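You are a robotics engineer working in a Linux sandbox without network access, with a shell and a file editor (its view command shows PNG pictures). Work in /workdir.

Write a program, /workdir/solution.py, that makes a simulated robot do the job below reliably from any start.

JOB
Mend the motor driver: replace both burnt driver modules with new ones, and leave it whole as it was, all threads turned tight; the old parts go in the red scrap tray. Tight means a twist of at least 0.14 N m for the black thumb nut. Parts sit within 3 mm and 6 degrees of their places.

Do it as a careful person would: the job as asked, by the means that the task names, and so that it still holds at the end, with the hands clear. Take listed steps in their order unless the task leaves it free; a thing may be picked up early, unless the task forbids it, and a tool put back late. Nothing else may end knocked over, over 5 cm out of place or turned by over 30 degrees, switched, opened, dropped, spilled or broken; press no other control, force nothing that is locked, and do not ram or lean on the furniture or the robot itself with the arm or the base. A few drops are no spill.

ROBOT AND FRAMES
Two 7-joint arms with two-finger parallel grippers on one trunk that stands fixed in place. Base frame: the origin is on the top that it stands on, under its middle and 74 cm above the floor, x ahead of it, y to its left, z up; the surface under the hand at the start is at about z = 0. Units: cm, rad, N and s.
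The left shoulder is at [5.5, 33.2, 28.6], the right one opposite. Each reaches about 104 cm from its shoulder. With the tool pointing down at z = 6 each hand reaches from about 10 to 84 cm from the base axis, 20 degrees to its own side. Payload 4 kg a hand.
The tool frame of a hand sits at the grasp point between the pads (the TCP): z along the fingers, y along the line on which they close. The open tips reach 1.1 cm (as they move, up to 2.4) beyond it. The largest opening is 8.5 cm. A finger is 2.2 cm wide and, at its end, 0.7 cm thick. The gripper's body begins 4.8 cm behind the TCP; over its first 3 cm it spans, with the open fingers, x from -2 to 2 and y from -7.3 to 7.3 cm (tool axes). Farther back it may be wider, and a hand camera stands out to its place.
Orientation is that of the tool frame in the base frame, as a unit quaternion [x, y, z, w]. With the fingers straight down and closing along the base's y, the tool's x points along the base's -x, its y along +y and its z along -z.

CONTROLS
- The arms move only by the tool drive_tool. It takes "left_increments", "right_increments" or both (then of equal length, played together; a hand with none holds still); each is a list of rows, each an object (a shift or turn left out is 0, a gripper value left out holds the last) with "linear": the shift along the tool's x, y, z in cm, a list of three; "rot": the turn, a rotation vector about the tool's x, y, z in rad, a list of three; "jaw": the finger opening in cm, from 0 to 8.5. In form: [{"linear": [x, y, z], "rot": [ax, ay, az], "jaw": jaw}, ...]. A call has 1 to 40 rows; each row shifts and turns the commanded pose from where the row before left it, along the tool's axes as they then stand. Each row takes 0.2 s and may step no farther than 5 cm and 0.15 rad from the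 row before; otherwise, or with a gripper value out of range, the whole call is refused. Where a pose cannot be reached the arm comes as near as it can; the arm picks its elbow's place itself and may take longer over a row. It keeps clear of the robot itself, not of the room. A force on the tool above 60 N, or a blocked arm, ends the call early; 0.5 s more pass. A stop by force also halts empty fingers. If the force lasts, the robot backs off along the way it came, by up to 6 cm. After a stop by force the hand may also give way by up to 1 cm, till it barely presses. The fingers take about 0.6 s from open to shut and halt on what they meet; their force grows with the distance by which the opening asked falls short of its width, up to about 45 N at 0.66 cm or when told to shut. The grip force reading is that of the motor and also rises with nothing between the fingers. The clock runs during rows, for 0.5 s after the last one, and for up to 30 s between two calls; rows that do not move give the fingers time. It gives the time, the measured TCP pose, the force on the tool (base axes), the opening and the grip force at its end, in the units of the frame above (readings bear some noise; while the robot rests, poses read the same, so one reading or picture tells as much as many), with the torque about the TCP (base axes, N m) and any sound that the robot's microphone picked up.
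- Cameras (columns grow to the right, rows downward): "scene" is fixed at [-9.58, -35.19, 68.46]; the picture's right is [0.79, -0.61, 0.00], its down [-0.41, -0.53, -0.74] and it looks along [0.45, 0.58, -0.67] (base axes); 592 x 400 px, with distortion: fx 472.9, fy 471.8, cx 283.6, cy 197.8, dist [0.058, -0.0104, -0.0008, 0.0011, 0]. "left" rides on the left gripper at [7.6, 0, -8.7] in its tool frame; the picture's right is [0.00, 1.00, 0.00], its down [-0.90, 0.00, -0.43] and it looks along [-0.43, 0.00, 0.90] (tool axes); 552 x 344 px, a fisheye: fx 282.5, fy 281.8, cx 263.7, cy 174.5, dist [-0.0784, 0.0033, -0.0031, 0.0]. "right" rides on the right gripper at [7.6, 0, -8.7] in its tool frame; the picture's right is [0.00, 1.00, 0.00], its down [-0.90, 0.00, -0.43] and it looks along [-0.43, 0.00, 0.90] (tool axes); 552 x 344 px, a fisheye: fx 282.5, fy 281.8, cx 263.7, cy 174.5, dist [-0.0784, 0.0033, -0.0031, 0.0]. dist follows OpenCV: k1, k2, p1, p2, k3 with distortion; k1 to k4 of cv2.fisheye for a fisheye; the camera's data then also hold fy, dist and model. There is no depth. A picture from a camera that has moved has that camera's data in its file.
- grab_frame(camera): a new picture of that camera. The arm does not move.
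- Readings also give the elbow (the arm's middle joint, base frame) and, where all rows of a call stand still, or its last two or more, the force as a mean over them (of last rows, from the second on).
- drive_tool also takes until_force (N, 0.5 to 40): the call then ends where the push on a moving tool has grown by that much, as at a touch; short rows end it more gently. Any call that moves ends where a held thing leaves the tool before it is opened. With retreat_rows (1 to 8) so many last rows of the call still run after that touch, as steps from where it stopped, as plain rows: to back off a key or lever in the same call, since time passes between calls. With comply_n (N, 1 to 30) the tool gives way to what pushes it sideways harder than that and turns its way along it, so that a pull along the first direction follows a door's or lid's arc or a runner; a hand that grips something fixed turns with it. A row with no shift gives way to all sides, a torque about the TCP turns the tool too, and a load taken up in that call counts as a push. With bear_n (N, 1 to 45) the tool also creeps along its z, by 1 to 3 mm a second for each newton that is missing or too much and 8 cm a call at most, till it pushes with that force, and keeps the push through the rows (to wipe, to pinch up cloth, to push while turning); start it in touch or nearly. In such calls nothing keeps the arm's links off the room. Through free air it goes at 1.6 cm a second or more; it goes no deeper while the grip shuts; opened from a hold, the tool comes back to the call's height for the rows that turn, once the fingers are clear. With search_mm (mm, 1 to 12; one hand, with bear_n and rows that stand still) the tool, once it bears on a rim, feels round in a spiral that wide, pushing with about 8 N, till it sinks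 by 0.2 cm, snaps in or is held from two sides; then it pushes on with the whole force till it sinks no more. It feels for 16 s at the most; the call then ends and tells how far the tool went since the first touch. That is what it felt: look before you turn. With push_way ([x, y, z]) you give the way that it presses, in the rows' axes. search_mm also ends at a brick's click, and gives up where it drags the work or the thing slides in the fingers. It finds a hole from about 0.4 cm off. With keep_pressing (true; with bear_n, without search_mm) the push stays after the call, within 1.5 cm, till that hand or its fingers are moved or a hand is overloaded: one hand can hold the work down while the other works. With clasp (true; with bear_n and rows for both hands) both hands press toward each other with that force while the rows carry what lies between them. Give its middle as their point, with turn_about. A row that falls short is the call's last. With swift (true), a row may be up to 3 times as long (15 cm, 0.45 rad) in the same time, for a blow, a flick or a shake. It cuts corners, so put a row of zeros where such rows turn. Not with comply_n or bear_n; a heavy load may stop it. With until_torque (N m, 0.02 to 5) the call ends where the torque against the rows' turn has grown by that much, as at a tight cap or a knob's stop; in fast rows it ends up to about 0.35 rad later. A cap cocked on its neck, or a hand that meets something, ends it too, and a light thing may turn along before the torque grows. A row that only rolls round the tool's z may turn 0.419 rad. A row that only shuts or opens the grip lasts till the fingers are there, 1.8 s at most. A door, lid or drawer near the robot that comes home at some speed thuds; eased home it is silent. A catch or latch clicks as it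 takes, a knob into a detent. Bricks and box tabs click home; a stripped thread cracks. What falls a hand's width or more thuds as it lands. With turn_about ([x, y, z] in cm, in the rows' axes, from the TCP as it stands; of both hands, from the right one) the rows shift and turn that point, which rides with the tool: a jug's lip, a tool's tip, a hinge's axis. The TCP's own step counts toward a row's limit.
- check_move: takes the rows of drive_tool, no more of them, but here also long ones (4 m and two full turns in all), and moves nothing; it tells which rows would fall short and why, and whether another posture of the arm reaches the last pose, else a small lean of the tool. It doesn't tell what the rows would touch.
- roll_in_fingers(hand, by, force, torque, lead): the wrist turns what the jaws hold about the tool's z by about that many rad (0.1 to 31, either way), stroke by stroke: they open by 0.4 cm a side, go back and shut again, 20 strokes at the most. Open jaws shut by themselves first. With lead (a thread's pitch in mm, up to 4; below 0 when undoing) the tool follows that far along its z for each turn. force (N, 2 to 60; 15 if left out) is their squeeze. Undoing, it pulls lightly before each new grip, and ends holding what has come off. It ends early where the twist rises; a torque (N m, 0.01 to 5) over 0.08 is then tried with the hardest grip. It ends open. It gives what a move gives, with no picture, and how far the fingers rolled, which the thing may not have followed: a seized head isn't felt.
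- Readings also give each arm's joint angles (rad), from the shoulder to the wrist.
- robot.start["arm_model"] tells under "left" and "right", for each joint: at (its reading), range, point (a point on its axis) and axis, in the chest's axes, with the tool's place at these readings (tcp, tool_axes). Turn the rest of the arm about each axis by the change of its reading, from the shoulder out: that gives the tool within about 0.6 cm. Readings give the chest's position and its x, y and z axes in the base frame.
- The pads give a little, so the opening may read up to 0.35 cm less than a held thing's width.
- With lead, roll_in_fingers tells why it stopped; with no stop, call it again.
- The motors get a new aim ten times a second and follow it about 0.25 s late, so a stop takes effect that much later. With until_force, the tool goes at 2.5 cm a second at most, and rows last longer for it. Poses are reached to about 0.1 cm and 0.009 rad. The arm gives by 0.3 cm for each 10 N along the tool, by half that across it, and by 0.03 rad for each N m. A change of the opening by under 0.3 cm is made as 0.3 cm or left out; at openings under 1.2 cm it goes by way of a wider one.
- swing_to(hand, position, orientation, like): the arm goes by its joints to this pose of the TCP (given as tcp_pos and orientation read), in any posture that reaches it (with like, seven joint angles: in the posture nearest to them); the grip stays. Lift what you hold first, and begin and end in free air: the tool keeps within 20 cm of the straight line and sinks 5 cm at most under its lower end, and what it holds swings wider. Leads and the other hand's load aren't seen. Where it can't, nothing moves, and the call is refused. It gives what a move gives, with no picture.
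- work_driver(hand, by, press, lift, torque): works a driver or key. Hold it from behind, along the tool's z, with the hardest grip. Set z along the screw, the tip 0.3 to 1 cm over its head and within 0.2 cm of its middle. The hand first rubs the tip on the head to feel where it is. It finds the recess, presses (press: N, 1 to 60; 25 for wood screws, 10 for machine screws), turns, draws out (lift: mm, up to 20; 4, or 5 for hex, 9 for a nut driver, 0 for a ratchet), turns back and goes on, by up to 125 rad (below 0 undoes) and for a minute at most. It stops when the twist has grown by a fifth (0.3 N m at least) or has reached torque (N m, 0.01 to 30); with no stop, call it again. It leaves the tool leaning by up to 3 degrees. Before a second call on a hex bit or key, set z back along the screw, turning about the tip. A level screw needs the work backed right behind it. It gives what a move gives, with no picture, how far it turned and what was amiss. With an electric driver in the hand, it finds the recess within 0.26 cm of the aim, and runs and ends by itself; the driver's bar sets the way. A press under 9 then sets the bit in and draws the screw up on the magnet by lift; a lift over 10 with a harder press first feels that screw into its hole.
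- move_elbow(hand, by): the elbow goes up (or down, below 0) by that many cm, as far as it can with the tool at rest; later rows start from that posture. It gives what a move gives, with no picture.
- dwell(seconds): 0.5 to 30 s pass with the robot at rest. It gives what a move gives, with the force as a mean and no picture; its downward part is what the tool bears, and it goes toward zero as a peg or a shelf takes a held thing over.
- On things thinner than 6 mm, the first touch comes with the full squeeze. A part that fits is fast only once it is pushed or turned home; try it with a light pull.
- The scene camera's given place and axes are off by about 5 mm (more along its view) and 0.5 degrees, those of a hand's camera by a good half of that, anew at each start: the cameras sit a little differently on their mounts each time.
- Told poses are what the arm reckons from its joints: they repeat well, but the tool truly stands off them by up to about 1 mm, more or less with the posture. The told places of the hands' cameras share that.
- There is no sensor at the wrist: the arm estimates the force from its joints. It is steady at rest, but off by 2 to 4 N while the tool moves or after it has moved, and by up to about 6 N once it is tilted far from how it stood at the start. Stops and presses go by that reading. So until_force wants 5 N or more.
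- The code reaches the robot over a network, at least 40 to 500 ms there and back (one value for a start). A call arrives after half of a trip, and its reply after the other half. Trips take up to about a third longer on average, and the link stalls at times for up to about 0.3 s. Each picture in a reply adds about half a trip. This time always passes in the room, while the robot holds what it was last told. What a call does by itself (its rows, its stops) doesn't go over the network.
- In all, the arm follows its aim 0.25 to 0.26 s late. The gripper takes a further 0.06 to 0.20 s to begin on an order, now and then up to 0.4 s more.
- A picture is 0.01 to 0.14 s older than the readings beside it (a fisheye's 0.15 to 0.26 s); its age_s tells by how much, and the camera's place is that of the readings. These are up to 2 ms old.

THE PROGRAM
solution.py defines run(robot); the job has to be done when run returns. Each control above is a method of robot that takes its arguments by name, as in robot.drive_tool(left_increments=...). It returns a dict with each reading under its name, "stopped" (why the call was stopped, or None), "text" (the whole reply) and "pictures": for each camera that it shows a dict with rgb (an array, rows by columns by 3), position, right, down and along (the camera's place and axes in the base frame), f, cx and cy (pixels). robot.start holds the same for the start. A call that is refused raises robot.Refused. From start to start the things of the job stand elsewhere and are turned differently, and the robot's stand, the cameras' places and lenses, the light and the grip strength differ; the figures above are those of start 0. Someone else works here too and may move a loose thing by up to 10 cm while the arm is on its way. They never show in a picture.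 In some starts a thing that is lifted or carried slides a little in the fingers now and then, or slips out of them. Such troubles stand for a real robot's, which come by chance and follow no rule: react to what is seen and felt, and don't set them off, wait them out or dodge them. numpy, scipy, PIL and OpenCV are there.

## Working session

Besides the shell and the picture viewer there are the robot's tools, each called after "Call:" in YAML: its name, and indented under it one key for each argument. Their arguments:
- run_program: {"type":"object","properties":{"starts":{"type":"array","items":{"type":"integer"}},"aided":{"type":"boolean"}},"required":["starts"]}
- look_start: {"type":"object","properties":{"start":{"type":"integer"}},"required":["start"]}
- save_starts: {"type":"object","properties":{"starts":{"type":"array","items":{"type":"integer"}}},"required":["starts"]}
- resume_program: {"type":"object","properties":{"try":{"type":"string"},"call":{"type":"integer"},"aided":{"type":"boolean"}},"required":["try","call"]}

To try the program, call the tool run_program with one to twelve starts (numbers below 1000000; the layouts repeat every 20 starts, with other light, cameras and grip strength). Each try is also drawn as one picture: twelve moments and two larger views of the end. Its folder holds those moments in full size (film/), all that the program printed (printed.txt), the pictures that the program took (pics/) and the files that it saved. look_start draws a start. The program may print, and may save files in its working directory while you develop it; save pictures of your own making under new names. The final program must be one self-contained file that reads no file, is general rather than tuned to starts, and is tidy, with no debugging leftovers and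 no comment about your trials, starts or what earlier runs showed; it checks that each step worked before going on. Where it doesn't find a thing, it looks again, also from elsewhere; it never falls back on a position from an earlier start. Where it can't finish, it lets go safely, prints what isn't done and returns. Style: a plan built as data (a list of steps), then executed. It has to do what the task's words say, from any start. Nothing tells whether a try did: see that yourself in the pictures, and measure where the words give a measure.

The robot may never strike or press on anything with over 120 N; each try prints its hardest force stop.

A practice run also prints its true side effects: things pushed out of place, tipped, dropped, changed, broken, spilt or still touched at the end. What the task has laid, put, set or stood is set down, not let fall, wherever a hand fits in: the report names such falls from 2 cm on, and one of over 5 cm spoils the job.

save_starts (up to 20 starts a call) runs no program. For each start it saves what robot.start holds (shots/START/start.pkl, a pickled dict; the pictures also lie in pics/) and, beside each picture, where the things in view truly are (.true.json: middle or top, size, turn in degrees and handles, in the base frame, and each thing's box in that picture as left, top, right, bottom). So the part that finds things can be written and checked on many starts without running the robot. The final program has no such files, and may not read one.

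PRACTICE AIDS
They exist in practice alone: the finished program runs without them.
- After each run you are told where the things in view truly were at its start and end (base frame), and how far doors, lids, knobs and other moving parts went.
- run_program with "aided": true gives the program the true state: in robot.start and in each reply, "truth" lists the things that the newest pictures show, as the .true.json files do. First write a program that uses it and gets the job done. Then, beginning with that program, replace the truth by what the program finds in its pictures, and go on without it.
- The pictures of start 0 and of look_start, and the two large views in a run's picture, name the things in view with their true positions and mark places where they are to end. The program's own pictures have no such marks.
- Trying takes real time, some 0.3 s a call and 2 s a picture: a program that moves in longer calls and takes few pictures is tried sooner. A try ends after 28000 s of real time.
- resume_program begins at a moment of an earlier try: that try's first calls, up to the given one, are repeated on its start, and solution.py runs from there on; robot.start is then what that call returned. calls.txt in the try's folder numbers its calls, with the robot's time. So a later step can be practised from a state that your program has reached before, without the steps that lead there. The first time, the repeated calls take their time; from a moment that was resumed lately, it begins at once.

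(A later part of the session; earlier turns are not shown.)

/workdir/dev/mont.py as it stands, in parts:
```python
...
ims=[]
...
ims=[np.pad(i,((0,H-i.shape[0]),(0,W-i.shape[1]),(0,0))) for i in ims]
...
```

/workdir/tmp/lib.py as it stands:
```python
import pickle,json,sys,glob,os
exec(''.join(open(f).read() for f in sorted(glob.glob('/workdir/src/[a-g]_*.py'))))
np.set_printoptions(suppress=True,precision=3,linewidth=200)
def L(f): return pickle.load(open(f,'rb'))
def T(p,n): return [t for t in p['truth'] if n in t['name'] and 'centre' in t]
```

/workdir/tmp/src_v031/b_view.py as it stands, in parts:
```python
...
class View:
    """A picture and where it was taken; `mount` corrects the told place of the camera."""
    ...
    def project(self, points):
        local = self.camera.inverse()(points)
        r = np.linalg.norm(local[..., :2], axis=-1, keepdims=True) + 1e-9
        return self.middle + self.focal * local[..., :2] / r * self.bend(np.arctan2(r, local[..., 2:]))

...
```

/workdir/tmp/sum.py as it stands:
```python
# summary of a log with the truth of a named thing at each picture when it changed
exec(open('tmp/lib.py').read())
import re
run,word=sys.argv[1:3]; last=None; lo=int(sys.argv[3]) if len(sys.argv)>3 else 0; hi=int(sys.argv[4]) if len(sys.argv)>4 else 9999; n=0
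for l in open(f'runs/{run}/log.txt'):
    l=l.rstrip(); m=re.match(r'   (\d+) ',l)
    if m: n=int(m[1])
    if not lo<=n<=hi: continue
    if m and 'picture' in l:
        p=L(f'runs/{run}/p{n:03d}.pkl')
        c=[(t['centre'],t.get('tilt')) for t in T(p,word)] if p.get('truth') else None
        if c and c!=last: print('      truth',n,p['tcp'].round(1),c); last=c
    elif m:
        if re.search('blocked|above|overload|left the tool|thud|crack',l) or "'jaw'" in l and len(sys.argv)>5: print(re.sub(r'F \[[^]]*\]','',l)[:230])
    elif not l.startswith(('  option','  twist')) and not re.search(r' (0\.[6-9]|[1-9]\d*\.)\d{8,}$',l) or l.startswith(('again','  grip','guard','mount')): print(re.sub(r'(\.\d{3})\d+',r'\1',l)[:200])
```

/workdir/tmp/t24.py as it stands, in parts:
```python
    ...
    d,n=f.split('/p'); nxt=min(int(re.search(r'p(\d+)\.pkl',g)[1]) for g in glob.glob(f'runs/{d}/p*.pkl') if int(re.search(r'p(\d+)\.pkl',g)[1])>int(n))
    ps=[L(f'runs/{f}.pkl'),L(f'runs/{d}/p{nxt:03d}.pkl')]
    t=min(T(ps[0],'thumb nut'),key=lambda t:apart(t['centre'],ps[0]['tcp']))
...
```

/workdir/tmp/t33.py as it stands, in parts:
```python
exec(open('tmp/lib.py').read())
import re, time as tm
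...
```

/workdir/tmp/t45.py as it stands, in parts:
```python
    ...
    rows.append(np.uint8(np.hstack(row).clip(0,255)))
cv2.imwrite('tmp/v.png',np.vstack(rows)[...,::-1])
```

Call:
run_program:
  starts: [11,4,21,22,23,25,26,27]
  aided: true

```text
start 11: the program ran to its end; ended at 1407 s after 585 calls; force stops 0; side effects: none; picture: runs/031_start11/film.png
truly, at the start (base frame, cm): heat sink middle [33.5, 12.0, 4.5], turned -90.0 degrees; fan block middle [33.5, 12.0, 6.0], turned -90.0 degrees; yellow fan guard middle [33.5, 12.0, 7.1], turned -90.0 degrees; red driver module middle [20.3, -1.9, 0.8], turned -46.0 degrees; red driver module middle [21.9, -11.4, 1.8], turned -43.0 degrees; black thumb nut middle [33.5, 19.8, 8.2], turned -90.0 degrees; black thumb nut middle [33.5, 4.2, 8.2], turned -90.0 degrees; red scrap tray top [37.0, -6.5, 1.4], turned -90.0 degrees; red scrap tray middle [37.0, -6.5, 2.1], turned -90.0 degrees; yellow cloth middle [32.7, -30.8, 2.3], its own corners [[42.0, -29.8, 0.1], [38.1, -36.1, 0.1], [27.2, -34.9, 0.1], [29.7, -21.2, 1.0]], 22% lying open; driver chassis middle [33.5, 12.0, 4.6], turned -90.0 degrees; repair fixture board middle [33.5, 14.0, 1.0], turned -90.0 degrees; driver leaflet middle [58.7, 20.6, 13.3], turned -92.0 degrees
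truly, at the end (base frame, cm): heat sink middle [33.5, 12.0, 4.5], turned -91.0 degrees; fan block middle [33.5, 12.1, 6.0], turned -91.0 degrees; yellow fan guard middle [33.5, 12.1, 7.1], turned -91.0 degrees; black thumb nut middle [33.6, 19.8, 8.2], turned 90.0 degrees; black thumb nut middle [33.4, 4.2, 8.2], turned 34.0 degrees; burnt driver module middle [36.9, -8.6, 2.2], turned 90.0 degrees; burnt driver module middle [36.7, -3.7, 2.2], turned 2.0 degrees; red scrap tray top [37.0, -6.5, 1.4], turned -90.0 degrees; driver chassis middle [33.5, 12.0, 4.6], turned -91.0 degrees; repair fixture board middle [33.5, 14.0, 1.0], turned -90.0 degrees; servo box middle [23.5, -56.0, 1.7], turned -87.0 degrees; yellow cloth middle [32.7, -30.8, 2.3], its own corners [[42.0, -29.8, 0.1], [38.1, -36.1, 0.1], [27.2, -34.9, 0.1], [29.7, -21.2, 1.0]], 22% lying open; driver leaflet middle [58.7, 20.6, 13.3], turned -92.0 degrees; logger box middle [7.5, -56.0, 2.0], turned -87.0 degrees; screen box middle [29.5, -73.0, 1.5], turned -87.0 degrees; red scrap tray middle [37.0, -6.5, 2.1], turned -90.0 degrees
truly, parts that move: brown carton left top flap turns from 90 (shut) to 0 (open) degrees: 0 at the start, 0 to 0 on the way, 0 at the end
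Trouble with "take off the fan guard": it slipped out of the fingers
Trouble with "scrap the second burnt module": it slipped out of the fingers
Trouble with "put on the heat sink": it slipped out of the fingers
Trouble with "put on the fan block": it slipped out of the fingers
Trouble with "screw on the left nut": it slipped out of the fingers
ALL DONE

start 4: the program ran to its end; ended at 683 s after 258 calls; force stops 0; side effects: none; picture: runs/031_start4/film.png
truly, at the start (base frame, cm): heat sink middle [33.5, 12.0, 4.5], turned -90.0 degrees; fan block middle [33.5, 12.0, 6.0], turned -90.0 degrees; yellow fan guard middle [33.5, 12.0, 7.1], turned -90.0 degrees; red driver module middle [20.0, -2.7, 0.8], turned 160.0 degrees; red driver module middle [16.9, -10.6, 0.8], turned -71.0 degrees; black thumb nut middle [33.5, 19.8, 8.2], turned -90.0 degrees; black thumb nut middle [33.5, 4.2, 8.2], turned -90.0 degrees; red scrap tray top [37.0, -6.5, 1.4], turned -90.0 degrees; red scrap tray middle [37.0, -6.5, 2.1], turned -90.0 degrees; driver chassis middle [33.5, 12.0, 4.6], turned -90.0 degrees; repair fixture board middle [33.5, 14.0, 1.0], turned -90.0 degrees; yellow cloth middle [32.7, -30.8, 2.3], its own corners [[42.0, -29.8, 0.1], [38.1, -36.1, 0.1], [27.2, -34.9, 0.1], [29.7, -21.2, 1.0]], 22% lying open; driver leaflet middle [58.2, 7.7, 13.3], turned -90.0 degrees
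truly, at the end (base frame, cm): heat sink middle [42.8, 14.1, 4.0], turned -90.0 degrees; fan block middle [42.8, 14.0, 2.5], turned -90.0 degrees; yellow fan guard middle [42.8, 14.0, 1.5], turned -90.0 degrees; red driver module middle [33.5, 16.5, 2.8], turned -91.0 degrees; red driver module middle [20.0, -2.7, 0.8], turned 160.0 degrees; red driver module middle [33.5, 10.6, 2.8], turned -91.0 degrees; red driver module middle [16.9, -10.6, 0.8], turned -71.0 degrees; black thumb nut middle [36.5, 27.0, 1.9], turned 136.0 degrees; black thumb nut middle [40.5, 27.0, 1.9], turned 158.0 degrees; burnt driver module middle [30.2, 17.0, 2.7], turned -27.0 degrees; burnt driver module middle [33.4, 7.5, 2.8], turned -91.0 degrees; red scrap tray top [37.0, -6.5, 1.4], turned -90.0 degrees; driver chassis middle [33.5, 12.0, 4.6], turned -91.0 degrees; red scrap tray middle [37.0, -6.5, 2.1], turned -90.0 degrees; repair fixture board middle [33.5, 14.0, 1.0], turned -90.0 degrees; servo box middle [23.5, -56.0, 1.7], turned -87.0 degrees
truly, parts that move: brown carton left top flap turns from 90 (shut) to 0 (open) degrees: 0 at the start, 0 to 0 on the way, 0 at the end
Trouble with "scrap the first burnt module": it slipped out of the fingers
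Trouble with "scrap the first burnt module": the grip missed
Trouble with "scrap the first burnt module": the fingers met something
Trouble with "scrap the first burnt module": the grip missed
FAILED 9 scrap the first burnt module

start 21: the program ran to its end; ended at 905 s after 292 calls; force stops 0; side effects: none; picture: runs/031_start21/film.png
truly, at the start (base frame, cm): heat sink middle [28.5, 7.0, 4.5], turned -90.0 degrees; fan block middle [28.5, 7.0, 6.0], turned -90.0 degrees; yellow fan guard middle [28.5, 7.0, 7.1], turned -90.0 degrees; red driver module middle [14.4, -5.5, 0.8], turned 45.0 degrees; red driver module middle [28.5, 5.5, 2.8], turned -90.0 degrees; red driver module middle [13.4, -12.8, 0.8], turned 147.0 degrees; black thumb nut middle [28.5, 14.8, 8.2], turned -90.0 degrees; black thumb nut middle [28.5, -0.8, 8.2], turned -90.0 degrees; burnt driver module middle [28.5, 2.5, 2.8], turned -90.0 degrees; red scrap tray top [30.8, -12.6, 1.4], turned -61.0 degrees; driver leaflet middle [52.8, 9.6, 13.3], turned -93.0 degrees; red scrap tray middle [30.8, -12.6, 2.1], turned -61.0 degrees; driver chassis middle [28.5, 7.0, 4.6], turned -90.0 degrees; repair fixture board middle [28.5, 9.0, 1.0], turned -90.0 degrees; yellow cloth middle [27.7, -35.8, 2.3], its own corners [[37.0, -34.8, 0.1], [33.1, -41.1, 0.1], [22.2, -39.9, 0.1], [24.7, -26.2, 1.0]], 22% lying open
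truly, at the end (base frame, cm): heat sink middle [28.5, 6.9, 4.5], turned -90.0 degrees; fan block middle [36.4, 8.1, 2.5], turned -90.0 degrees; yellow fan guard middle [38.0, 9.2, 1.5], turned -89.0 degrees; red driver module middle [28.4, 11.4, 2.8], turned -90.0 degrees; red driver module middle [14.4, -5.5, 0.8], turned 45.0 degrees; red driver module middle [28.4, 5.4, 2.8], turned -90.0 degrees; red driver module middle [13.4, -12.8, 0.8], turned 147.0 degrees; black thumb nut middle [31.4, 21.9, 1.9], turned 135.0 degrees; black thumb nut middle [35.5, 21.9, 1.9], turned 162.0 degrees; burnt driver module middle [28.4, 8.4, 2.8], turned -90.0 degrees; burnt driver module middle [28.4, 2.4, 2.8], turned -90.0 degrees; red scrap tray top [30.8, -12.6, 1.4], turned -61.0 degrees; red scrap tray middle [30.8, -12.6, 2.1], turned -61.0 degrees; driver chassis middle [28.4, 6.9, 4.6], turned -90.0 degrees; repair fixture board middle [28.5, 9.0, 1.0], turned -90.0 degrees; yellow cloth middle [27.7, -35.8, 2.3], its own corners [[37.0, -34.8, 0.1], [33.1, -41.1, 0.1], [22.2, -39.9, 0.1], [24.7, -26.2, 1.0]], 22% lying open
Trouble with "take off the fan block": it slipped out of the fingers
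Trouble with "take off the fan block": the fingers met something
Trouble with "take off the fan block": the fan block was not found
Trouble with "take off the fan block": the fan block was not found
FAILED 6 take off the fan block

start 22: the program ran to its end; ended at 1279 s after 527 calls; force stops 0; side effects: none; picture: runs/031_start22/film.png
truly, at the start (base frame, cm): heat sink middle [33.5, 7.0, 4.5], turned -90.0 degrees; fan block middle [33.5, 7.0, 6.0], turned -90.0 degrees; yellow fan guard middle [33.5, 7.0, 7.1], turned -90.0 degrees; red driver module middle [29.2, -6.6, 1.8], turned 137.0 degrees; red driver module middle [24.4, -12.1, 1.8], turned 139.0 degrees; black thumb nut middle [33.5, 14.8, 8.2], turned -90.0 degrees; black thumb nut middle [33.5, -0.8, 8.2], turned -90.0 degrees; red scrap tray top [37.0, -11.5, 1.4], turned -90.0 degrees; red scrap tray middle [37.0, -11.5, 2.1], turned -90.0 degrees; yellow cloth middle [32.7, -35.8, 2.3], its own corners [[42.0, -34.8, 0.1], [38.1, -41.1, 0.1], [27.2, -39.9, 0.1], [29.7, -26.2, 1.0]], 22% lying open; driver chassis middle [33.5, 7.0, 4.6], turned -90.0 degrees; repair fixture board middle [33.5, 9.0, 1.0], turned -90.0 degrees; driver leaflet middle [58.7, 11.3, 13.3], turned -89.0 degrees
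truly, at the end (base frame, cm): heat sink middle [39.3, 8.3, 3.9], turned -91.0 degrees; fan block middle [43.0, 9.1, 2.5], turned -91.0 degrees; yellow fan guard middle [42.8, 9.2, 1.5], turned -89.0 degrees; red driver module middle [33.5, 11.5, 2.8], turned -91.0 degrees; red driver module middle [33.5, 8.5, 2.8], turned -90.0 degrees; red driver module middle [33.5, 5.5, 2.8], turned -91.0 degrees; red driver module middle [33.4, 2.5, 2.8], turned -90.0 degrees; black thumb nut middle [36.4, 22.2, 1.9], turned 135.0 degrees; black thumb nut middle [40.5, 22.1, 1.9], turned 161.0 degrees; burnt driver module middle [36.9, -13.4, 2.2], turned 90.0 degrees; burnt driver module middle [37.2, -9.7, 2.2], turned 90.0 degrees; red scrap tray top [37.0, -11.5, 1.4], turned -90.0 degrees; servo box middle [23.5, -61.0, 1.7], turned -87.0 degrees; yellow cloth middle [32.7, -35.8, 2.3], its own corners [[42.0, -34.8, 0.1], [38.1, -41.1, 0.1], [27.2, -39.9, 0.1], [29.7, -26.2, 1.0]], 22% lying open; repair fixture board middle [33.5, 9.0, 1.0], turned -90.0 degrees; driver chassis middle [33.5, 7.0, 4.6], turned -91.0 degrees
truly, parts that move: brown carton left top flap turns from 90 (shut) to 0 (open) degrees: 0 at the start, 0 to 0 on the way, 0 at the end
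Trouble with "take off the fan guard": it slipped out of the fingers
Trouble with "fit the first new module": it slipped out of the fingers
Trouble with "put on the heat sink": it slipped out of the fingers
Trouble with "put on the heat sink": the heat sink was not found
Trouble with "put on the heat sink": the heat sink was not found
Trouble with "put on the heat sink": the heat sink was not found
FAILED 13 put on the heat sink

start 23: the program ran to its end; ended at 908 s after 381 calls; force stops 3, the hardest at 64 N; side effects: none; picture: runs/031_start23/film.png
truly, at the start (base frame, cm): heat sink middle [28.5, 17.0, 4.5], turned -90.0 degrees; fan block middle [28.5, 17.0, 6.0], turned -90.0 degrees; yellow fan guard middle [28.5, 17.0, 7.1], turned -90.0 degrees; red driver module middle [19.2, 3.2, 1.8], turned -79.0 degrees; red driver module middle [19.0, -12.3, 0.8], turned -140.0 degrees; black thumb nut middle [28.5, 24.8, 8.2], turned -90.0 degrees; black thumb nut middle [28.5, 9.2, 8.2], turned -90.0 degrees; red scrap tray top [30.6, 1.8, 1.4], turned 180.0 degrees; driver chassis middle [28.5, 17.0, 4.6], turned -90.0 degrees; repair fixture board middle [28.5, 19.0, 1.0], turned -90.0 degrees; red scrap tray middle [30.6, 1.8, 2.1], turned 180.0 degrees; driver leaflet middle [54.5, 18.5, 13.3], turned -86.0 degrees; yellow cloth middle [27.7, -25.8, 2.3], its own corners [[37.0, -24.8, 0.1], [33.1, -31.1, 0.1], [22.2, -29.9, 0.1], [24.7, -16.2, 1.0]], 22% lying open
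truly, at the end (base frame, cm): heat sink middle [38.4, 20.3, 4.0], turned -90.0 degrees; fan block middle [38.4, 20.3, 2.5], turned -90.0 degrees; yellow fan guard middle [38.4, 20.6, 1.5], turned -90.0 degrees; red driver module middle [29.2, 23.1, 2.8], turned -90.0 degrees; red driver module middle [29.2, 20.1, 2.8], turned -89.0 degrees; red driver module middle [29.2, 17.1, 2.8], turned -89.0 degrees; red driver module middle [19.0, -12.3, 0.8], turned -140.0 degrees; black thumb nut middle [32.0, 33.6, 1.9], turned 115.0 degrees; black thumb nut middle [36.0, 33.6, 1.9], turned 159.0 degrees; burnt driver module middle [33.2, 3.2, 2.2], turned 180.0 degrees; burnt driver module middle [30.0, 12.5, 3.0], turned 89.0 degrees; red scrap tray top [31.3, 3.2, 1.4], turned -180.0 degrees; driver chassis middle [29.2, 18.6, 4.6], turned -90.0 degrees; red scrap tray middle [31.3, 3.2, 2.1], turned -180.0 degrees; repair fixture board middle [29.1, 20.5, 1.0], turned -90.0 degrees; servo box middle [18.5, -51.0, 1.7], turned -87.0 degrees
truly, parts that move: brown carton left top flap turns from 90 (shut) to 0 (open) degrees: 0 at the start, 0 to 0 on the way, 0 at the end
Trouble with "measure the driver": the views of the fan guard do not agree
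Trouble with "take off the heat sink": it slipped out of the fingers
Trouble with "scrap the second burnt module": it slipped out of the fingers
Trouble with "scrap the second burnt module": the fingers met something
Trouble with "scrap the second burnt module": the fingers met something
Trouble with "scrap the second burnt module": the fingers met something
FAILED 11 scrap the second burnt module

start 25: the program ran to its end; ended at 636 s after 269 calls; force stops 0; side effects: none; picture: runs/031_start25/film.png
truly, at the start (base frame, cm): heat sink middle [28.5, 17.0, 4.5], turned -90.0 degrees; fan block middle [28.5, 17.0, 6.0], turned -90.0 degrees; yellow fan guard middle [28.5, 17.0, 7.1], turned -90.0 degrees; red driver module middle [14.5, 4.1, 0.8], turned -29.0 degrees; red driver module middle [19.8, -11.1, 0.8], turned 148.0 degrees; black thumb nut middle [28.5, 24.8, 8.2], turned -90.0 degrees; black thumb nut middle [28.5, 9.2, 8.2], turned -90.0 degrees; red scrap tray top [30.4, -1.2, 1.4], turned 12.0 degrees; driver chassis middle [28.5, 17.0, 4.6], turned -90.0 degrees; red scrap tray middle [30.4, -1.2, 2.1], turned 12.0 degrees; repair fixture board middle [28.5, 19.0, 1.0], turned -90.0 degrees; driver leaflet middle [55.1, 25.1, 13.3], turned -86.0 degrees; yellow cloth middle [27.7, -25.8, 2.3], its own corners [[37.0, -24.8, 0.1], [33.1, -31.1, 0.1], [22.2, -29.9, 0.1], [24.7, -16.2, 1.0]], 22% lying open
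truly, at the end (base frame, cm): heat sink middle [37.9, 19.0, 4.0], turned -90.0 degrees; fan block middle [37.9, 19.0, 2.5], turned -90.0 degrees; yellow fan guard middle [37.9, 19.0, 1.5], turned -90.0 degrees; red driver module middle [28.6, 21.6, 2.8], turned -90.0 degrees; red driver module middle [14.5, 4.1, 0.8], turned -29.0 degrees; red driver module middle [28.6, 15.7, 2.8], turned -90.0 degrees; red driver module middle [19.8, -11.1, 0.8], turned 148.0 degrees; black thumb nut middle [31.6, 32.0, 1.9], turned 114.0 degrees; black thumb nut middle [35.5, 32.0, 1.9], turned 157.0 degrees; burnt driver module middle [28.4, 18.2, 3.3], turned -90.0 degrees; burnt driver module middle [28.5, 12.6, 2.8], turned -90.0 degrees; red scrap tray top [30.4, -1.1, 1.4], turned 12.0 degrees; driver chassis middle [28.5, 17.1, 4.6], turned -90.0 degrees; repair fixture board middle [28.5, 19.1, 1.0], turned -90.0 degrees; servo box middle [18.5, -51.0, 1.7], turned -87.0 degrees; red scrap tray middle [30.4, -1.1, 2.1], turned 12.0 degrees
truly, parts that move: brown carton left top flap turns from 90 (shut) to 0 (open) degrees: 0 at the start, 0 to 0 on the way, 0 at the end
Trouble with "take off the fan guard": it slipped out of the fingers
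Trouble with "scrap the first burnt module": it slipped out of the fingers
Trouble with "scrap the first burnt module": the grip missed
Trouble with "scrap the first burnt module": the grip missed
Trouble with "scrap the first burnt module": the grip missed
FAILED 9 scrap the first burnt module

start 26: the program ran to its end; ended at 1033 s after 389 calls; force stops 0; side effects: driver burnt1 was dropped, not set down; picture: runs/031_start26/film.png
truly, at the start (base frame, cm): heat sink middle [33.5, 12.0, 4.5], turned -90.0 degrees; fan block middle [33.5, 12.0, 6.0], turned -90.0 degrees; yellow fan guard middle [33.5, 12.0, 7.1], turned -90.0 degrees; red driver module middle [24.3, -0.9, 1.8], turned 47.0 degrees; red driver module middle [29.9, -16.9, 0.8], turned -51.0 degrees; black thumb nut middle [33.5, 19.8, 8.2], turned -90.0 degrees; black thumb nut middle [33.5, 4.2, 8.2], turned -90.0 degrees; red scrap tray top [37.0, -6.5, 1.4], turned -90.0 degrees; driver leaflet middle [59.0, 17.3, 13.3], turned -89.0 degrees; red scrap tray middle [37.0, -6.5, 2.1], turned -90.0 degrees; repair fixture board middle [33.5, 14.0, 1.0], turned -90.0 degrees; driver chassis middle [33.5, 12.0, 4.6], turned -90.0 degrees; yellow cloth middle [32.7, -30.8, 2.3], its own corners [[42.0, -29.8, 0.1], [38.1, -36.1, 0.1], [27.2, -34.9, 0.1], [29.7, -21.2, 1.0]], 22% lying open
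truly, at the end (base frame, cm): heat sink middle [43.0, 13.9, 4.0], turned -90.0 degrees; fan block middle [42.9, 14.0, 2.5], turned -90.0 degrees; yellow fan guard middle [42.9, 13.9, 1.5], turned -90.0 degrees; red driver module middle [33.5, 16.6, 2.8], turned -90.0 degrees; red driver module middle [24.3, -0.9, 1.8], turned 47.0 degrees; red driver module middle [33.5, 10.6, 2.8], turned -91.0 degrees; red driver module middle [29.9, -16.9, 0.8], turned -51.0 degrees; black thumb nut middle [36.5, 27.0, 1.9], turned 134.0 degrees; black thumb nut middle [40.7, 27.0, 1.9], turned 159.0 degrees; burnt driver module middle [32.1, 12.9, 3.0], turned -129.0 degrees; burnt driver module middle [33.4, 7.6, 2.8], turned -90.0 degrees; red scrap tray top [37.0, -6.5, 1.4], turned -90.0 degrees; driver chassis middle [33.5, 12.1, 4.6], turned -90.0 degrees; red scrap tray middle [37.0, -6.5, 2.1], turned -90.0 degrees; repair fixture board middle [33.5, 14.0, 1.0], turned -90.0 degrees; servo box middle [23.5, -56.0, 1.7], turned -87.0 degrees
truly, parts that move: brown carton left top flap turns from 90 (shut) to 0 (open) degrees: 0 at the start, 0 to 0 on the way, 0 at the end; brown carton front top flap turns from 90 (shut) to 0 (open) degrees: 0 at the start, 0 to 0 on the way, 0 at the end
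Trouble with "scrap the first burnt module": it slipped out of the fingers
Trouble with "scrap the first burnt module": the fingers met something
Trouble with "scrap the first burnt module": the fingers met something
Trouble with "scrap the first burnt module": the burnt module is no longer where it was
FAILED 9 scrap the first burnt module

start 27: the program ran to its end; ended at 831 s after 330 calls; force stops 0; side effects: driver burnt3 was dropped, not set down; picture: runs/031_start27/film.png
truly, at the start (base frame, cm): heat sink middle [33.5, 12.0, 4.5], turned -90.0 degrees; fan block middle [33.5, 12.0, 6.0], turned -90.0 degrees; yellow fan guard middle [33.5, 12.0, 7.1], turned -90.0 degrees; red driver module middle [22.7, -4.9, 1.8], turned 99.0 degrees; red driver module middle [22.2, -17.5, 0.8], turned -17.0 degrees; black thumb nut middle [33.5, 19.8, 8.2], turned -90.0 degrees; black thumb nut middle [33.5, 4.2, 8.2], turned -90.0 degrees; red scrap tray top [35.6, -6.8, 1.4], turned -17.0 degrees; red scrap tray middle [35.6, -6.8, 2.1], turned -17.0 degrees; driver leaflet middle [58.1, 8.4, 13.3], turned -88.0 degrees; driver chassis middle [33.5, 12.0, 4.6], turned -90.0 degrees; repair fixture board middle [33.5, 14.0, 1.0], turned -90.0 degrees; yellow cloth middle [32.7, -30.8, 2.3], its own corners [[42.0, -29.8, 0.1], [38.1, -36.1, 0.1], [27.2, -34.9, 0.1], [29.7, -21.2, 1.0]], 22% lying open
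truly, at the end (base frame, cm): heat sink middle [42.9, 13.9, 4.0], turned -90.0 degrees; fan block middle [42.9, 14.0, 2.5], turned -90.0 degrees; yellow fan guard middle [42.9, 13.9, 1.5], turned -90.0 degrees; red driver module middle [33.4, 16.4, 2.8], turned -90.0 degrees; red driver module middle [33.4, 13.4, 2.8], turned -90.0 degrees; red driver module middle [33.4, 10.4, 2.8], turned -90.0 degrees; red driver module middle [22.2, -17.5, 0.8], turned -17.0 degrees; black thumb nut middle [36.4, 26.9, 1.9], turned 134.0 degrees; black thumb nut middle [40.5, 26.9, 1.9], turned 159.0 degrees; burnt driver module middle [37.6, -7.4, 2.2], turned 163.0 degrees; burnt driver module middle [33.2, 1.7, 2.4], turned -30.0 degrees; red scrap tray top [35.6, -6.8, 1.4], turned -17.0 degrees; red scrap tray middle [35.6, -6.8, 2.1], turned -17.0 degrees; driver chassis middle [33.4, 11.9, 4.6], turned -90.0 degrees; repair fixture board middle [33.5, 14.0, 1.0], turned -90.0 degrees; servo box middle [23.5, -56.0, 1.7], turned -87.0 degrees
truly, parts that move: brown carton left top flap turns from 90 (shut) to 0 (open) degrees: 0 at the start, 0 to 0 on the way, 0 at the end
Trouble with "take off the heat sink": it slipped out of the fingers
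Trouble with "take off the heat sink": the fingers met something
Trouble with "scrap the second burnt module": it slipped out of the fingers
Trouble with "scrap the second burnt module": the burnt module is no longer where it was
Trouble with "scrap the second burnt module": the burnt module is no longer where it was
Trouble with "scrap the second burnt module": the burnt module is no longer where it was
FAILED 11 scrap the second burnt module
```

```bash
cd /workdir; for r in 4 23 25 26 27; do echo "=========== $r"; n=$(grep -n "^DROP scrap" runs/031_start$r/log.txt | tail -1 | cut -d: -f1); c=$(head -n $n runs/031_start$r/log.txt | grep -E "^   [0-9]+ " | tail -1 | awk '{print $1}'); python3 tmp/sum.py 031_start$r burnt $((c-3)) | cut -c1-190 | head -36; done
```

```text
=========== 4
      truth 163 [33.6 14.1  6.7] [([33.6, 13.6, 4.8], 0), ([33.5, 7.6, 2.8], 0)]
DROP scrap the first burnt module [33.55, 14.69, 11.09] None
Trouble with "scrap the first burnt module": it slipped out of the fingers
      truth 178 [34.5 -4.9 16. ] [([30.2, 17.0, 2.7], 42), ([33.5, 7.6, 2.8], 0)]
scrap 0.0
burnt module [33.941 13.632  3.104] [33.621 13.607  2.649] -109.913 41.999 1.645 0.523
burnt module [31.022 13.874  4.597] [30.148 13.419  3.058] -174.576 83.999 1.999 0.588
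burnt module [37.926  4.293  1.6  ] [37.595  4.179  1.344] 142.305 83.999 0.286 0.559
burnt module [37.7    4.298  1.204] [37.492  3.776  1.387] -55.245 83.999 0.329 0.300
again [37.679  3.63   1.387] -50.433 0.803
Trouble with "scrap the first burnt module": the grip missed
scrap 0.05
burnt module [37.907  4.252  1.6  ] [37.631  4.208  1.319] 146.175 83.999 0.261 0.528
burnt module [37.736  4.27   1.267] [37.345  4.243  0.832] 132.001 83.999 -0.225 0.293
again [37.538  3.923  0.832] 139.005 0.649
Trouble with "scrap the first burnt module": the fingers met something
tray [37.01  -6.487  2.9  ] 0.0 11.200 9.3
scrap 0.11
burnt module [37.918  4.28   1.6  ] [37.707  4.225  1.439] 149.530 83.999 0.380 0.551
burnt module [37.701  4.296  1.277] [37.461  3.773  1.42 ] -57.067 83.999 0.362 0.312
again [37.692  3.631  1.42 ] -49.236 0.841
Trouble with "scrap the first burnt module": the grip missed
FAILED 9 scrap the first burnt module
=========== 23
      truth 276 [28.6 12.2  6.8] [([32.5, 1.9, 2.2], 0), ([28.6, 12.6, 4.8], 0)]
DROP scrap the second burnt module [28.54, 11.15, 13.19] None
Trouble with "scrap the second burnt module": it slipped out of the fingers
      truth 292 [27.6  1.8 16. ] [([32.5, 1.9, 2.2], 0), ([29.4, 10.6, 3.3], 142)]
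scrap 5.38
burnt module [28.863 11.537  1.6  ] [29.315 11.036  3.421] 39.126 0.0 2.341 0.397
again [29.3   10.65   3.421] 42.845 0.237
Trouble with "scrap the second burnt module": the fingers met something
      truth 310 [27.6  1.8 15.9] [([32.5, 1.9, 2.2], 0), ([29.4, 10.7, 3.2], 135)]
scrap 5.24
burnt module [28.936 11.58   1.6  ] [29.332 11.109  3.08 ] -4.918 0.0 2.0 0.411
burnt module [28.862 11.587  1.923] [29.411 11.049  3.058] -149.940 83.999 2.0 0.443
burnt module [30.087 11.545  5.273] [29.705 10.911  4.485] 131.279 41.999 3.481 0.546
burnt module [28.936 11.58   1.6  ] [29.421 11.049  3.058] -150.124 83.999 2.0 0.446
burnt module [25.27   9.069  1.295] [25.346  9.082  1.759] -38.763 83.999 0.701 0.491
burnt module [28.532 11.889  1.6  ] [29.042 11.323  3.003] -158.788 41.999 2.0 0.495
burnt module [25.784  8.811  1.6  ] [25.355  9.071  1.782] -39.006 83.999 0.724 0.508
burnt module [29.011 11.441  1.6  ] [29.187 10.987  3.003] -178.303 41.999 2.0 0.457
burnt module [29.123 11.562  2.876] [29.4   11.047  3.058] 27.508 83.999 2.0 0.433
burnt module [28.349 12.486  1.6  ] [28.693 11.765  2.55 ] 23.751 179.999 2.0 0.563
burnt module [29.011 11.441  1.6  ] [29.396 10.999  3.058] 33.947 83.999 1.999 0.425
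burnt module [28.349 12.486  1.6  ] [28.622 11.647  2.289] -176.279 83.999 1.231 0.525
burnt module [25.505  8.82   1.6  ] [25.149  9.262  1.477] -142.565 0.0 0.396 0.417
burnt module [25.362  8.924  1.824] [25.779  8.539  2.782] 81.624 83.999 1.724 0.442
burnt module [25.048  8.944  1.6  ] [25.425  8.547  3.003] -53.006 41.999 2.0 0.472
burnt module [25.508  9.003  1.6  ] [25.8    8.532  2.778] 81.953 83.999 1.719 0.451
burnt module [29.796 11.38   3.672] [29.513 10.848  3.08 ] 69.704 0.0 2.0 0.390
again [29.522 10.815  3.08 ] 72.354 0.409
Trouble with "scrap the second burnt module": the fingers met something
      truth 365 [27.6  1.7 16. ] [([33.2, 3.2, 2.2], 0), ([30.1, 12.4, 3.0], 132)]
scrap 5.2
burnt module [29.774 13.31   1.6  ] [30.301 12.78   3.058] -140.136 83.999 2.0 0.392
again [30.356 12.697  3.058] -140.311 0.329
Trouble with "scrap the second burnt module": the fingers met something
FAILED 11 scrap the second burnt module
=========== 25
   173 l drive 1 rows {'jaw': 1.7999999999999998}  -> [28.46, 18.93, 6.06]  w 1.88 q7 -0.71 el [21. 24. 67.] t 464.9   stopped in row 1 (left hand): the held thing left the tool; the command
DROP scrap the first burnt module [28.46, 18.93, 6.06] None
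Trouble with "scrap the first burnt module": it slipped out of the fingers
      truth 184 [26.6 17.  12.1] [([28.2, 18.2, 3.3], 75), ([28.5, 12.5, 2.8], 0)]
site [28.618 17.005  0.   ] 0.062 0.065
Trouble with "scrap the first burnt module": the grip missed
      truth 213 [26.6 17.  12. ] [([28.4, 18.2, 3.3], 77), ([28.5, 12.6, 2.8], 0)]
site [28.632 17.059  0.   ] -0.006 0.060
Trouble with "scrap the first burnt module": the grip missed
site [28.655 17.099  0.   ] -0.067 0.071
Trouble with "scrap the first burnt module": the grip missed
FAILED 9 scrap the first burnt module
=========== 26
      truth 167 [33.4 13.9  6.7] [([33.5, 13.5, 4.8], 0), ([33.4, 7.6, 2.8], 0)]
DROP scrap the first burnt module [33.45, 14.94, 13.26] None
Trouble with "scrap the first burnt module": it slipped out of the fingers
      truth 181 [34.3 -5.  16. ] [([32.1, 12.8, 3.0], 124), ([33.4, 7.6, 2.8], 0)]
scrap 0.05
burnt module [32.263 13.125  1.6  ] [32.923 12.965  3.08 ] 88.800 0.0 2.0 0.488
burnt module [32.745 13.223  2.691] [33.18  13.183  3.003] -137.490 41.999 2.0 0.563
burnt module [32.263 13.125  1.6  ] [32.9   13.039  1.92 ] 144.733 0.0 0.839 0.426
burnt module [32.295 12.309  1.6  ] [32.59  13.203  2.55 ] 92.997 179.999 2.0 0.431
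      truth 195 [42.6 -3.4 11.6] [([32.1, 12.8, 3.0], 124)]
      truth 197 [45.6  3.  11.6] [([32.1, 12.8, 3.0], 124), ([33.4, 7.6, 2.8], 0)]
burnt module [32.213 13.242  1.6  ] [32.819 12.988  3.08 ] 93.061 0.0 2.0 0.460
burnt module [32.96  13.236  2.863] [32.821 12.995  3.08 ] 91.749 0.0 2.0 0.555
burnt module [32.213 13.242  1.6  ] [32.638 12.913  2.55 ] 90.555 179.999 2.0 0.553
burnt module [32.821 12.427  1.6  ] [32.798 13.16   3.08 ] 90.592 0.0 2.0 0.425
burnt module [38.061  4.732  1.6  ] [37.917  4.45   2.058] -14.965 83.999 1.0 0.515
burnt module [37.877  4.754  1.678] [37.302  4.393  0.695] -43.840 83.999 -0.362 0.346
again [37.498  4.371  0.695] -33.229 0.813
Trouble with "scrap the first burnt module": the fingers met something
      truth 244 [33.9 -6.5 16. ] [([32.1, 12.8, 3.0], 125), ([33.4, 7.6, 2.8], 0)]
tray [36.93  -6.456  2.9  ] 0.0 11.3 9.3
scrap 0.13
      truth 247 [37.3  4.5 11.6] [([33.4, 7.6, 2.8], 0)]
      truth 249 [40.3 10.7 11.6] [([32.1, 12.8, 3.0], 125), ([33.4, 7.6, 2.8], 0)]
burnt module [37.879  4.348  1.6  ] [37.008  3.975  1.736] -84.432 83.999 0.677 0.419
      truth 257 [42.6 -3.7 11.5] [([32.1, 12.8, 3.0], 125)]
      truth 259 [45.6  2.7 11.6] [([32.1, 12.8, 3.0], 125), ([33.4, 7.6, 2.8], 0)]
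      truth 265 [44.8 27.7 11.7] [([33.4, 7.6, 2.8], 0)]
      truth 267 [47.8 21.4 11.6] [([32.1, 12.8, 3.0], 125), ([33.4, 7.6, 2.8], 0)]
burnt module [32.294 13.183  1.6  ] [32.83  13.041  3.08 ] 95.378 0.0 2.0 0.434
burnt module [32.797 13.241  2.751] [32.98  13.132  2.55 ] 163.573 179.999 2.0 0.459
burnt module [32.294 13.183  1.6  ] [32.992 13.142  2.55 ] 164.717 179.999 2.0 0.461
burnt module [32.46  12.351  1.6  ] [32.758 13.169  3.08 ] 91.524 0.0 2.0 0.382
again [32.994 13.166  3.08 ] 94.978 0.566
Trouble with "scrap the first burnt module": the fingers met something
      truth 295 [33.9 -6.4 16. ] [([32.1, 12.9, 3.0], 129), ([33.4, 7.6, 2.8], 0)]
=========== 27
DROP scrap the second burnt module [33.41, 2.92, 13.21] None
Trouble with "scrap the second burnt module": it slipped out of the fingers
      truth 282 [32.6 -6.8 16. ] [([37.6, -7.4, 2.2], 0), ([33.2, 1.7, 2.4], 92)]
scrap 5.12
burnt module [33.949  1.576  3.082] [33.599  1.52   3.058] -95.517 83.999 2.0 0.362
again [33.465  1.103  3.058] -91.603 1.482
Trouble with "scrap the second burnt module": the burnt module is no longer where it was
scrap 5.07
burnt module [33.594  1.505  2.727] [33.568  1.433  3.058] -99.582 83.999 2.0 0.442
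burnt module [33.477  1.534  1.6  ] [33.27   1.497  2.333] -66.992 83.999 1.275 0.425
burnt module [33.747  1.505  1.828] [33.707  1.457  1.629] -88.047 83.999 0.571 0.266
again [33.586  1.67   1.629] -95.951 0.934
Trouble with "scrap the second burnt module": the burnt module is no longer where it was
burnt module [33.67   1.51   2.974] [33.561  1.454  3.058] -100.553 83.999 2.0 0.404
burnt module [33.423  1.549  1.6  ] [33.501  1.609  2.422] 101.678 83.999 1.364 0.406
burnt module [33.67   1.524  1.856] [33.735  1.713  2.058] 74.453 83.999 0.999 0.297
again [33.557  1.487  2.058] 80.725 1.497
Trouble with "scrap the second burnt module": the burnt module is no longer where it was
FAILED 11 scrap the second burnt module
```

```bash
cd /workdir && cat dev/mont.py; cat > tmp/crop.py <<'E'
# crop.py word r scale file...   crops round the truth of the loose thing nearest to the tool
exec(open('tmp/lib.py').read())
word,r,sc,cols=sys.argv[1],int(sys.argv[2]),float(sys.argv[3]),int(sys.argv[4]); ims=[]
for f in sys.argv[5:]:
    p=L(f'runs/{f}.pkl'); v=View(p,p['mount']); ts=sorted(T(p,word),key=lambda t:-t.get('tilt',0))
    u=v.project(np.array(ts[0]['centre'])).astype(int) if ts else np.array([276,172])
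    im=cv2.resize(cv2.copyMakeBorder(v.rgb,r,r,r,r,0)[u[1]:u[1]+2*r,u[0]:u[0]+2*r],None,fx=sc,fy=sc,interpolation=cv2.INTER_CUBIC)
    im=np.uint8(np.clip(im*1.3,0,255)).copy(); cv2.putText(im,f,(2,12),0,0.45,(255,255,0)); ims.append(im)
ims+=[ims[0]*0]*(-len(ims)%cols)
cv2.imwrite('tmp/v.png',np.vstack([np.hstack(ims[i:i+cols]) for i in range(0,len(ims),cols)])[...,::-1])
E
for r in 4 23 25 26 27; do ls runs/031_start$r/p*.pkl | sed 's/.*\/p//;s/.pkl//' | awk '$1>175' | tr '\n' ' ' | cut -c1-200; echo; done
```

```text
import sys, pickle, cv2, numpy as np
out, scale, cols = sys.argv[1], float(sys.argv[2]), int(sys.argv[3])
ims=[]
for f in sys.argv[4:]:
    crop=None
    if '@' in f:
        f,c=f.split('@'); crop=list(map(int,c.split(',')))
    im = pickle.load(open(f,'rb'))['rgb'][:,:,::-1] if f.endswith('.pkl') else cv2.imread(f)
    if crop: im=im[crop[1]:crop[3],crop[0]:crop[2]]
    im=cv2.resize(np.ascontiguousarray(im),None,fx=scale,fy=scale,interpolation=cv2.INTER_CUBIC)
    cv2.putText(im,'/'.join(f.split('/')[-2:])[-34:],(4,14),cv2.FONT_HERSHEY_SIMPLEX,0.45,(0,255,255),1)
    ims.append(im)
H=max(i.shape[0] for i in ims); W=max(i.shape[1] for i in ims)
ims=[np.pad(i,((0,H-i.shape[0]),(0,W-i.shape[1]),(0,0))) for i in ims]
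while len(ims)%cols: ims.append(np.zeros_like(ims[0]))
cv2.imwrite(out,np.vstack([np.hstack(ims[i:i+cols]) for i in range(0,len(ims),cols)]))
178 182 184 187 189 191 193 196 199 201 203 207 218 221 223 225 229 238 241 243 245 249 

177 179 198 210 217 220 224 226 228 232 241 247 255 257 276 292 295 297 301 310 313 315 318 321 323 325 328 330 332 335 338 340 343 347 350 352 356 365 368 370 374 

184 213 242 

181 185 187 190 192 195 197 199 204 206 208 210 212 214 218 220 222 225 227 229 231 235 244 247 249 251 254 257 259 261 265 267 269 273 276 278 281 285 295 299 301 304 306 309 311 313 317 319 321 326 

188 200 207 210 214 216 218 222 231 237 245 247 266 282 285 287 292 298 301 303 305 309 315 318 320 322 326 
```

```bash
cd /workdir && python3 tmp/crop.py burnt 90 1.8 5 031_start4/p178 031_start4/p182 031_start4/p184 031_start4/p187 031_start4/p189 031_start23/p295 031_start23/p297 031_start23/p301 031_start25/p184 031_start25/p213 031_start26/p185 031_start26/p187 031_start26/p190 031_start26/p192 031_start26/p285 031_start27/p282 031_start27/p285 031_start27/p287 031_start27/p292 031_start27/p305
```

```text
(no output)
```

View /workdir/tmp/v.png

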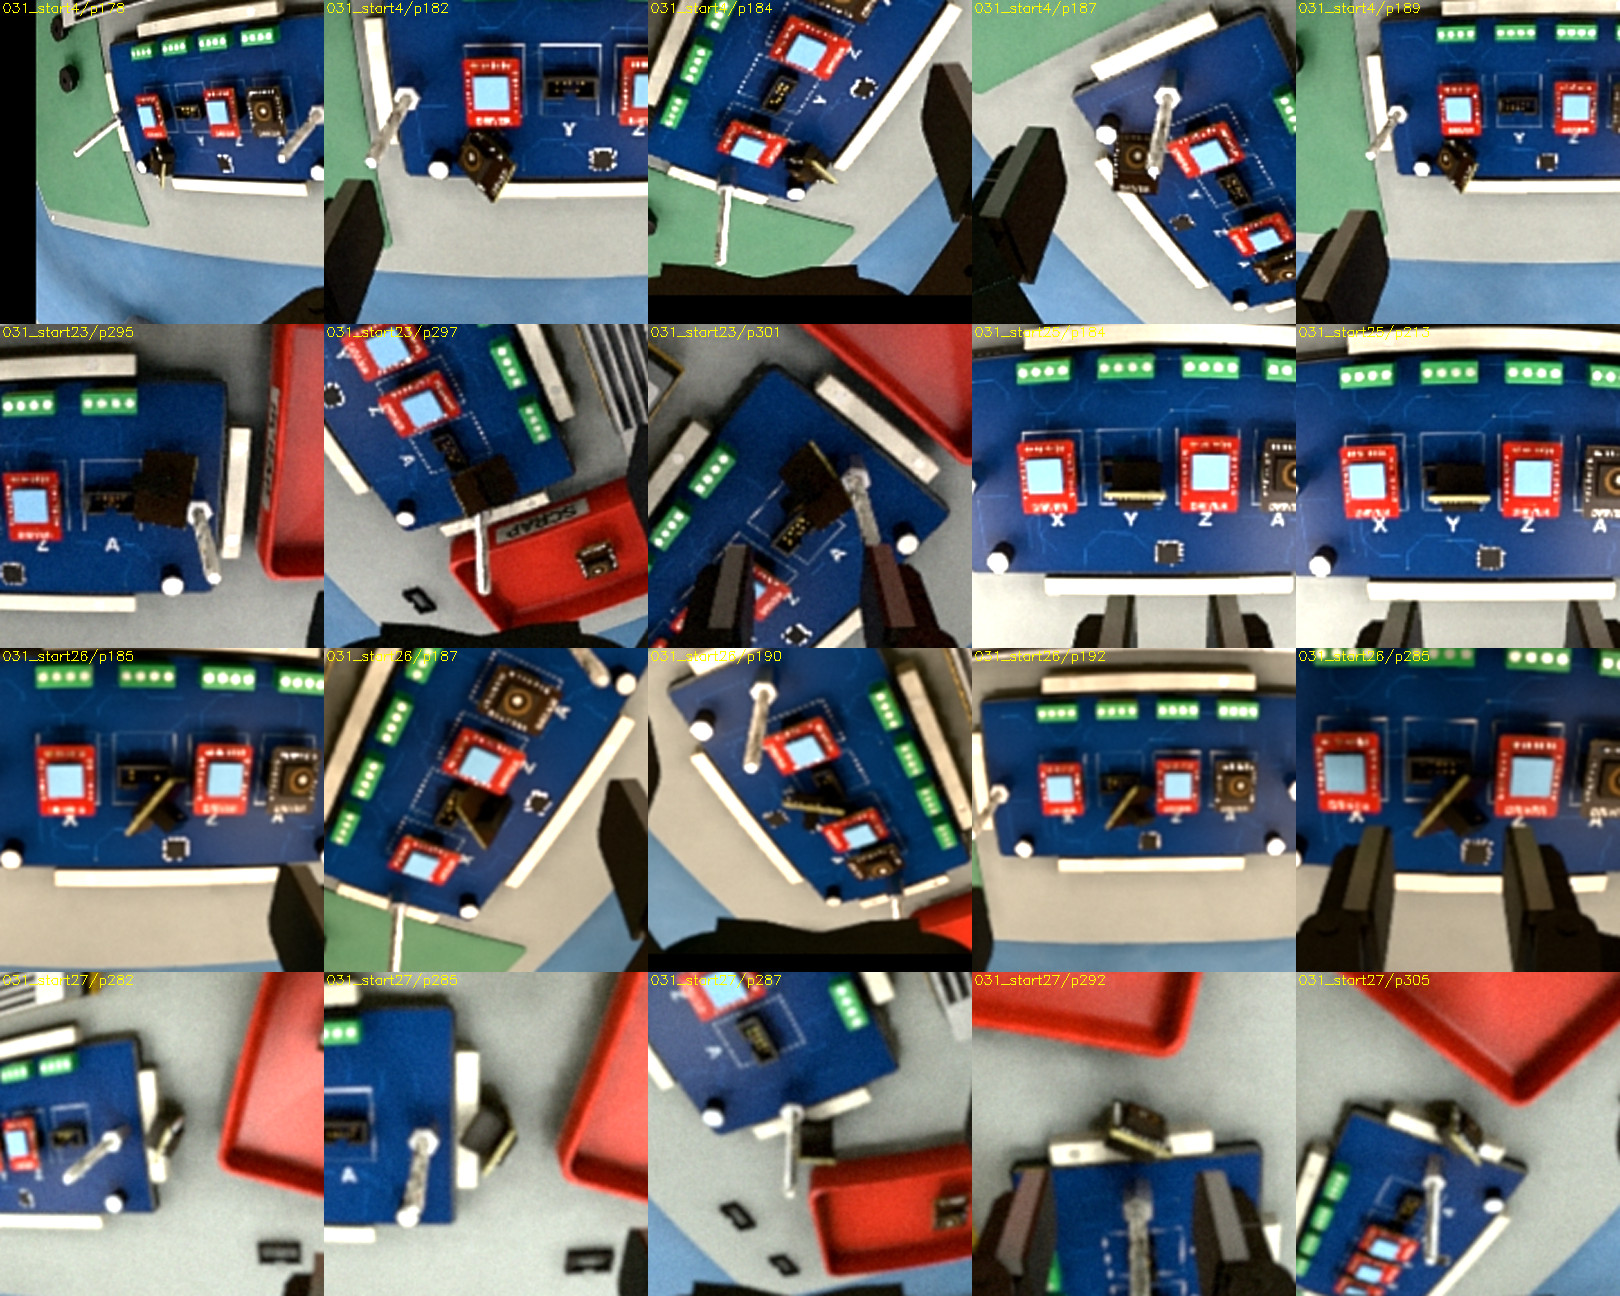

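```bash
cd /workdir && for d in $(grep -l "slipped" runs/0[12]*/log.txt); do echo "== $d"; grep -m1 -B7 "slipped" $d | cut -c1-230; done 2>/dev/null | head -90
```

```text
== runs/029_start4/log.txt
   35 l drive 26 rows   -> [33.55, 4.26, 10.48] F [0.3, -0.4, 0.4] w 2.67 q7 0.34 el [21. 20. 66.] t 142.1   
   36 l roll_  {'by': -15, 'force': 30, 'lead': -1.0} -> [33.62, 4.24, 11.08] F [-0.2, 0.1, -0.2] w 2.04 q7 -3.00 el [ 7.  4. 60.] t 168.8  -7.33 it has come off its thread and is still held
   37 l drive 1 rows {'jaw': 0.8999999999999999}  -> [33.62, 4.24, 11.08] F [-0.3, 0.1, -0.4] w 2.04 q7 -3.00 el [ 7.  4. 60.] t 169.7   
   38 l drive 1 rows   -> [33.58, 4.25, 13.08] F [-0.2, -1.9, -1.2] w 2.04 q7 -2.99 el [ 6.  4. 59.] t 170.6   
   39 picture left
   40 l swing   -> [37.1, 15.66, 13.01] F [-1.5, -0.5, -0.5] w 2.04 q7 -1.38 el [14. 13. 65.] t 176.7   
   41 l swing   -> [38.64, 19.74, 12.93] F [0.7, 1.4, 0.2] w 0.97 q7 -0.75 el [16. 15. 65.] t 179.8   stopped (left hand): the held thing left the tool; the commanded pose is now the measured one
Trouble with "take off the right nut": it slipped out of the fingers
== runs/029_start7/log.txt
fan guard [42.927 14.033  1.874] -0.310720052567796 0.0 1.0
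   335 l drive 1 rows {'jaw': 5.6}  -> [42.95, 14.05, 11.62] F [-1.9, 0.3, -2.3] w 5.61 q7 1.56 el [20. 15. 64.] t 801.0   
   336 l drive 3 rows   -> [42.92, 14.07, 5.64] F [-0.3, -0.4, 0.8] w 5.61 q7 1.66 el [23. 13. 61.] t 802.3   
   337 l drive 5 rows  {'until_force': 12} -> [42.88, 14.01, 3.43] F [-0.4, -1.7, -1.0] w 5.61 q7 1.68 el [25. 12. 60.] t 804.0   
   338 l drive 1 rows {'jaw': 3.4000000000000004}  -> [42.93, 14.02, 3.59] F [-2.2, 1.0, 4.0] w 4.41 q7 1.68 el [25. 13. 60.] t 805.4   
   339 l drive 10 rows   -> [42.9, 14.06, 12.39] F [0.2, 0.6, -1.8] w 4.41 q7 1.54 el [20. 15. 64.] t 808.1   
   340 l drive 5 rows   -> [35.01, 12.21, 12.4] F [-2.4, -1.1, -3.1] w 3.4 q7 1.40 el [14. 16. 66.] t 809.6   stopped in row 5 (left hand): the held thing left the tool; the commanded pose is now the measured one
Trouble with "put on the fan guard": it slipped out of the fingers
== runs/029_start8/log.txt
   100 picture left
fan block [33.417 11.978  6.562] -0.05615832653333039 0.0 1.0
   101 l drive 1 rows {'jaw': 5.6}  -> [33.54, 12.01, 11.61] F [2.4, -2.0, -1.4] w 5.66 q7 1.40 el [14. 16. 66.] t 352.8   
   102 l drive 1 rows   -> [33.42, 12.02, 9.94] F [1.0, -1.7, -1.3] w 5.66 q7 1.43 el [14. 15. 66.] t 353.7   
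   103 l drive 5 rows  {'until_force': 12} -> [33.43, 11.97, 7.82] F [1.9, -3.3, -0.6] w 5.66 q7 1.48 el [16. 14. 65.] t 355.3   
   104 l drive 1 rows {'jaw': 3.4000000000000004}  -> [33.43, 11.96, 7.83] F [2.0, -3.3, -0.5] w 4.41 q7 1.48 el [16. 14. 65.] t 356.6   
   105 l drive 5 rows   -> [33.38, 11.99, 11.94] F [1.2, -2.8, -1.4] w 3.43 q7 1.39 el [13. 16. 67.] t 358.0   stopped in row 5 (left hand): the held thing left the tool; the commanded pose is now the measured one
Trouble with "take off the fan block": it slipped out of the fingers
```

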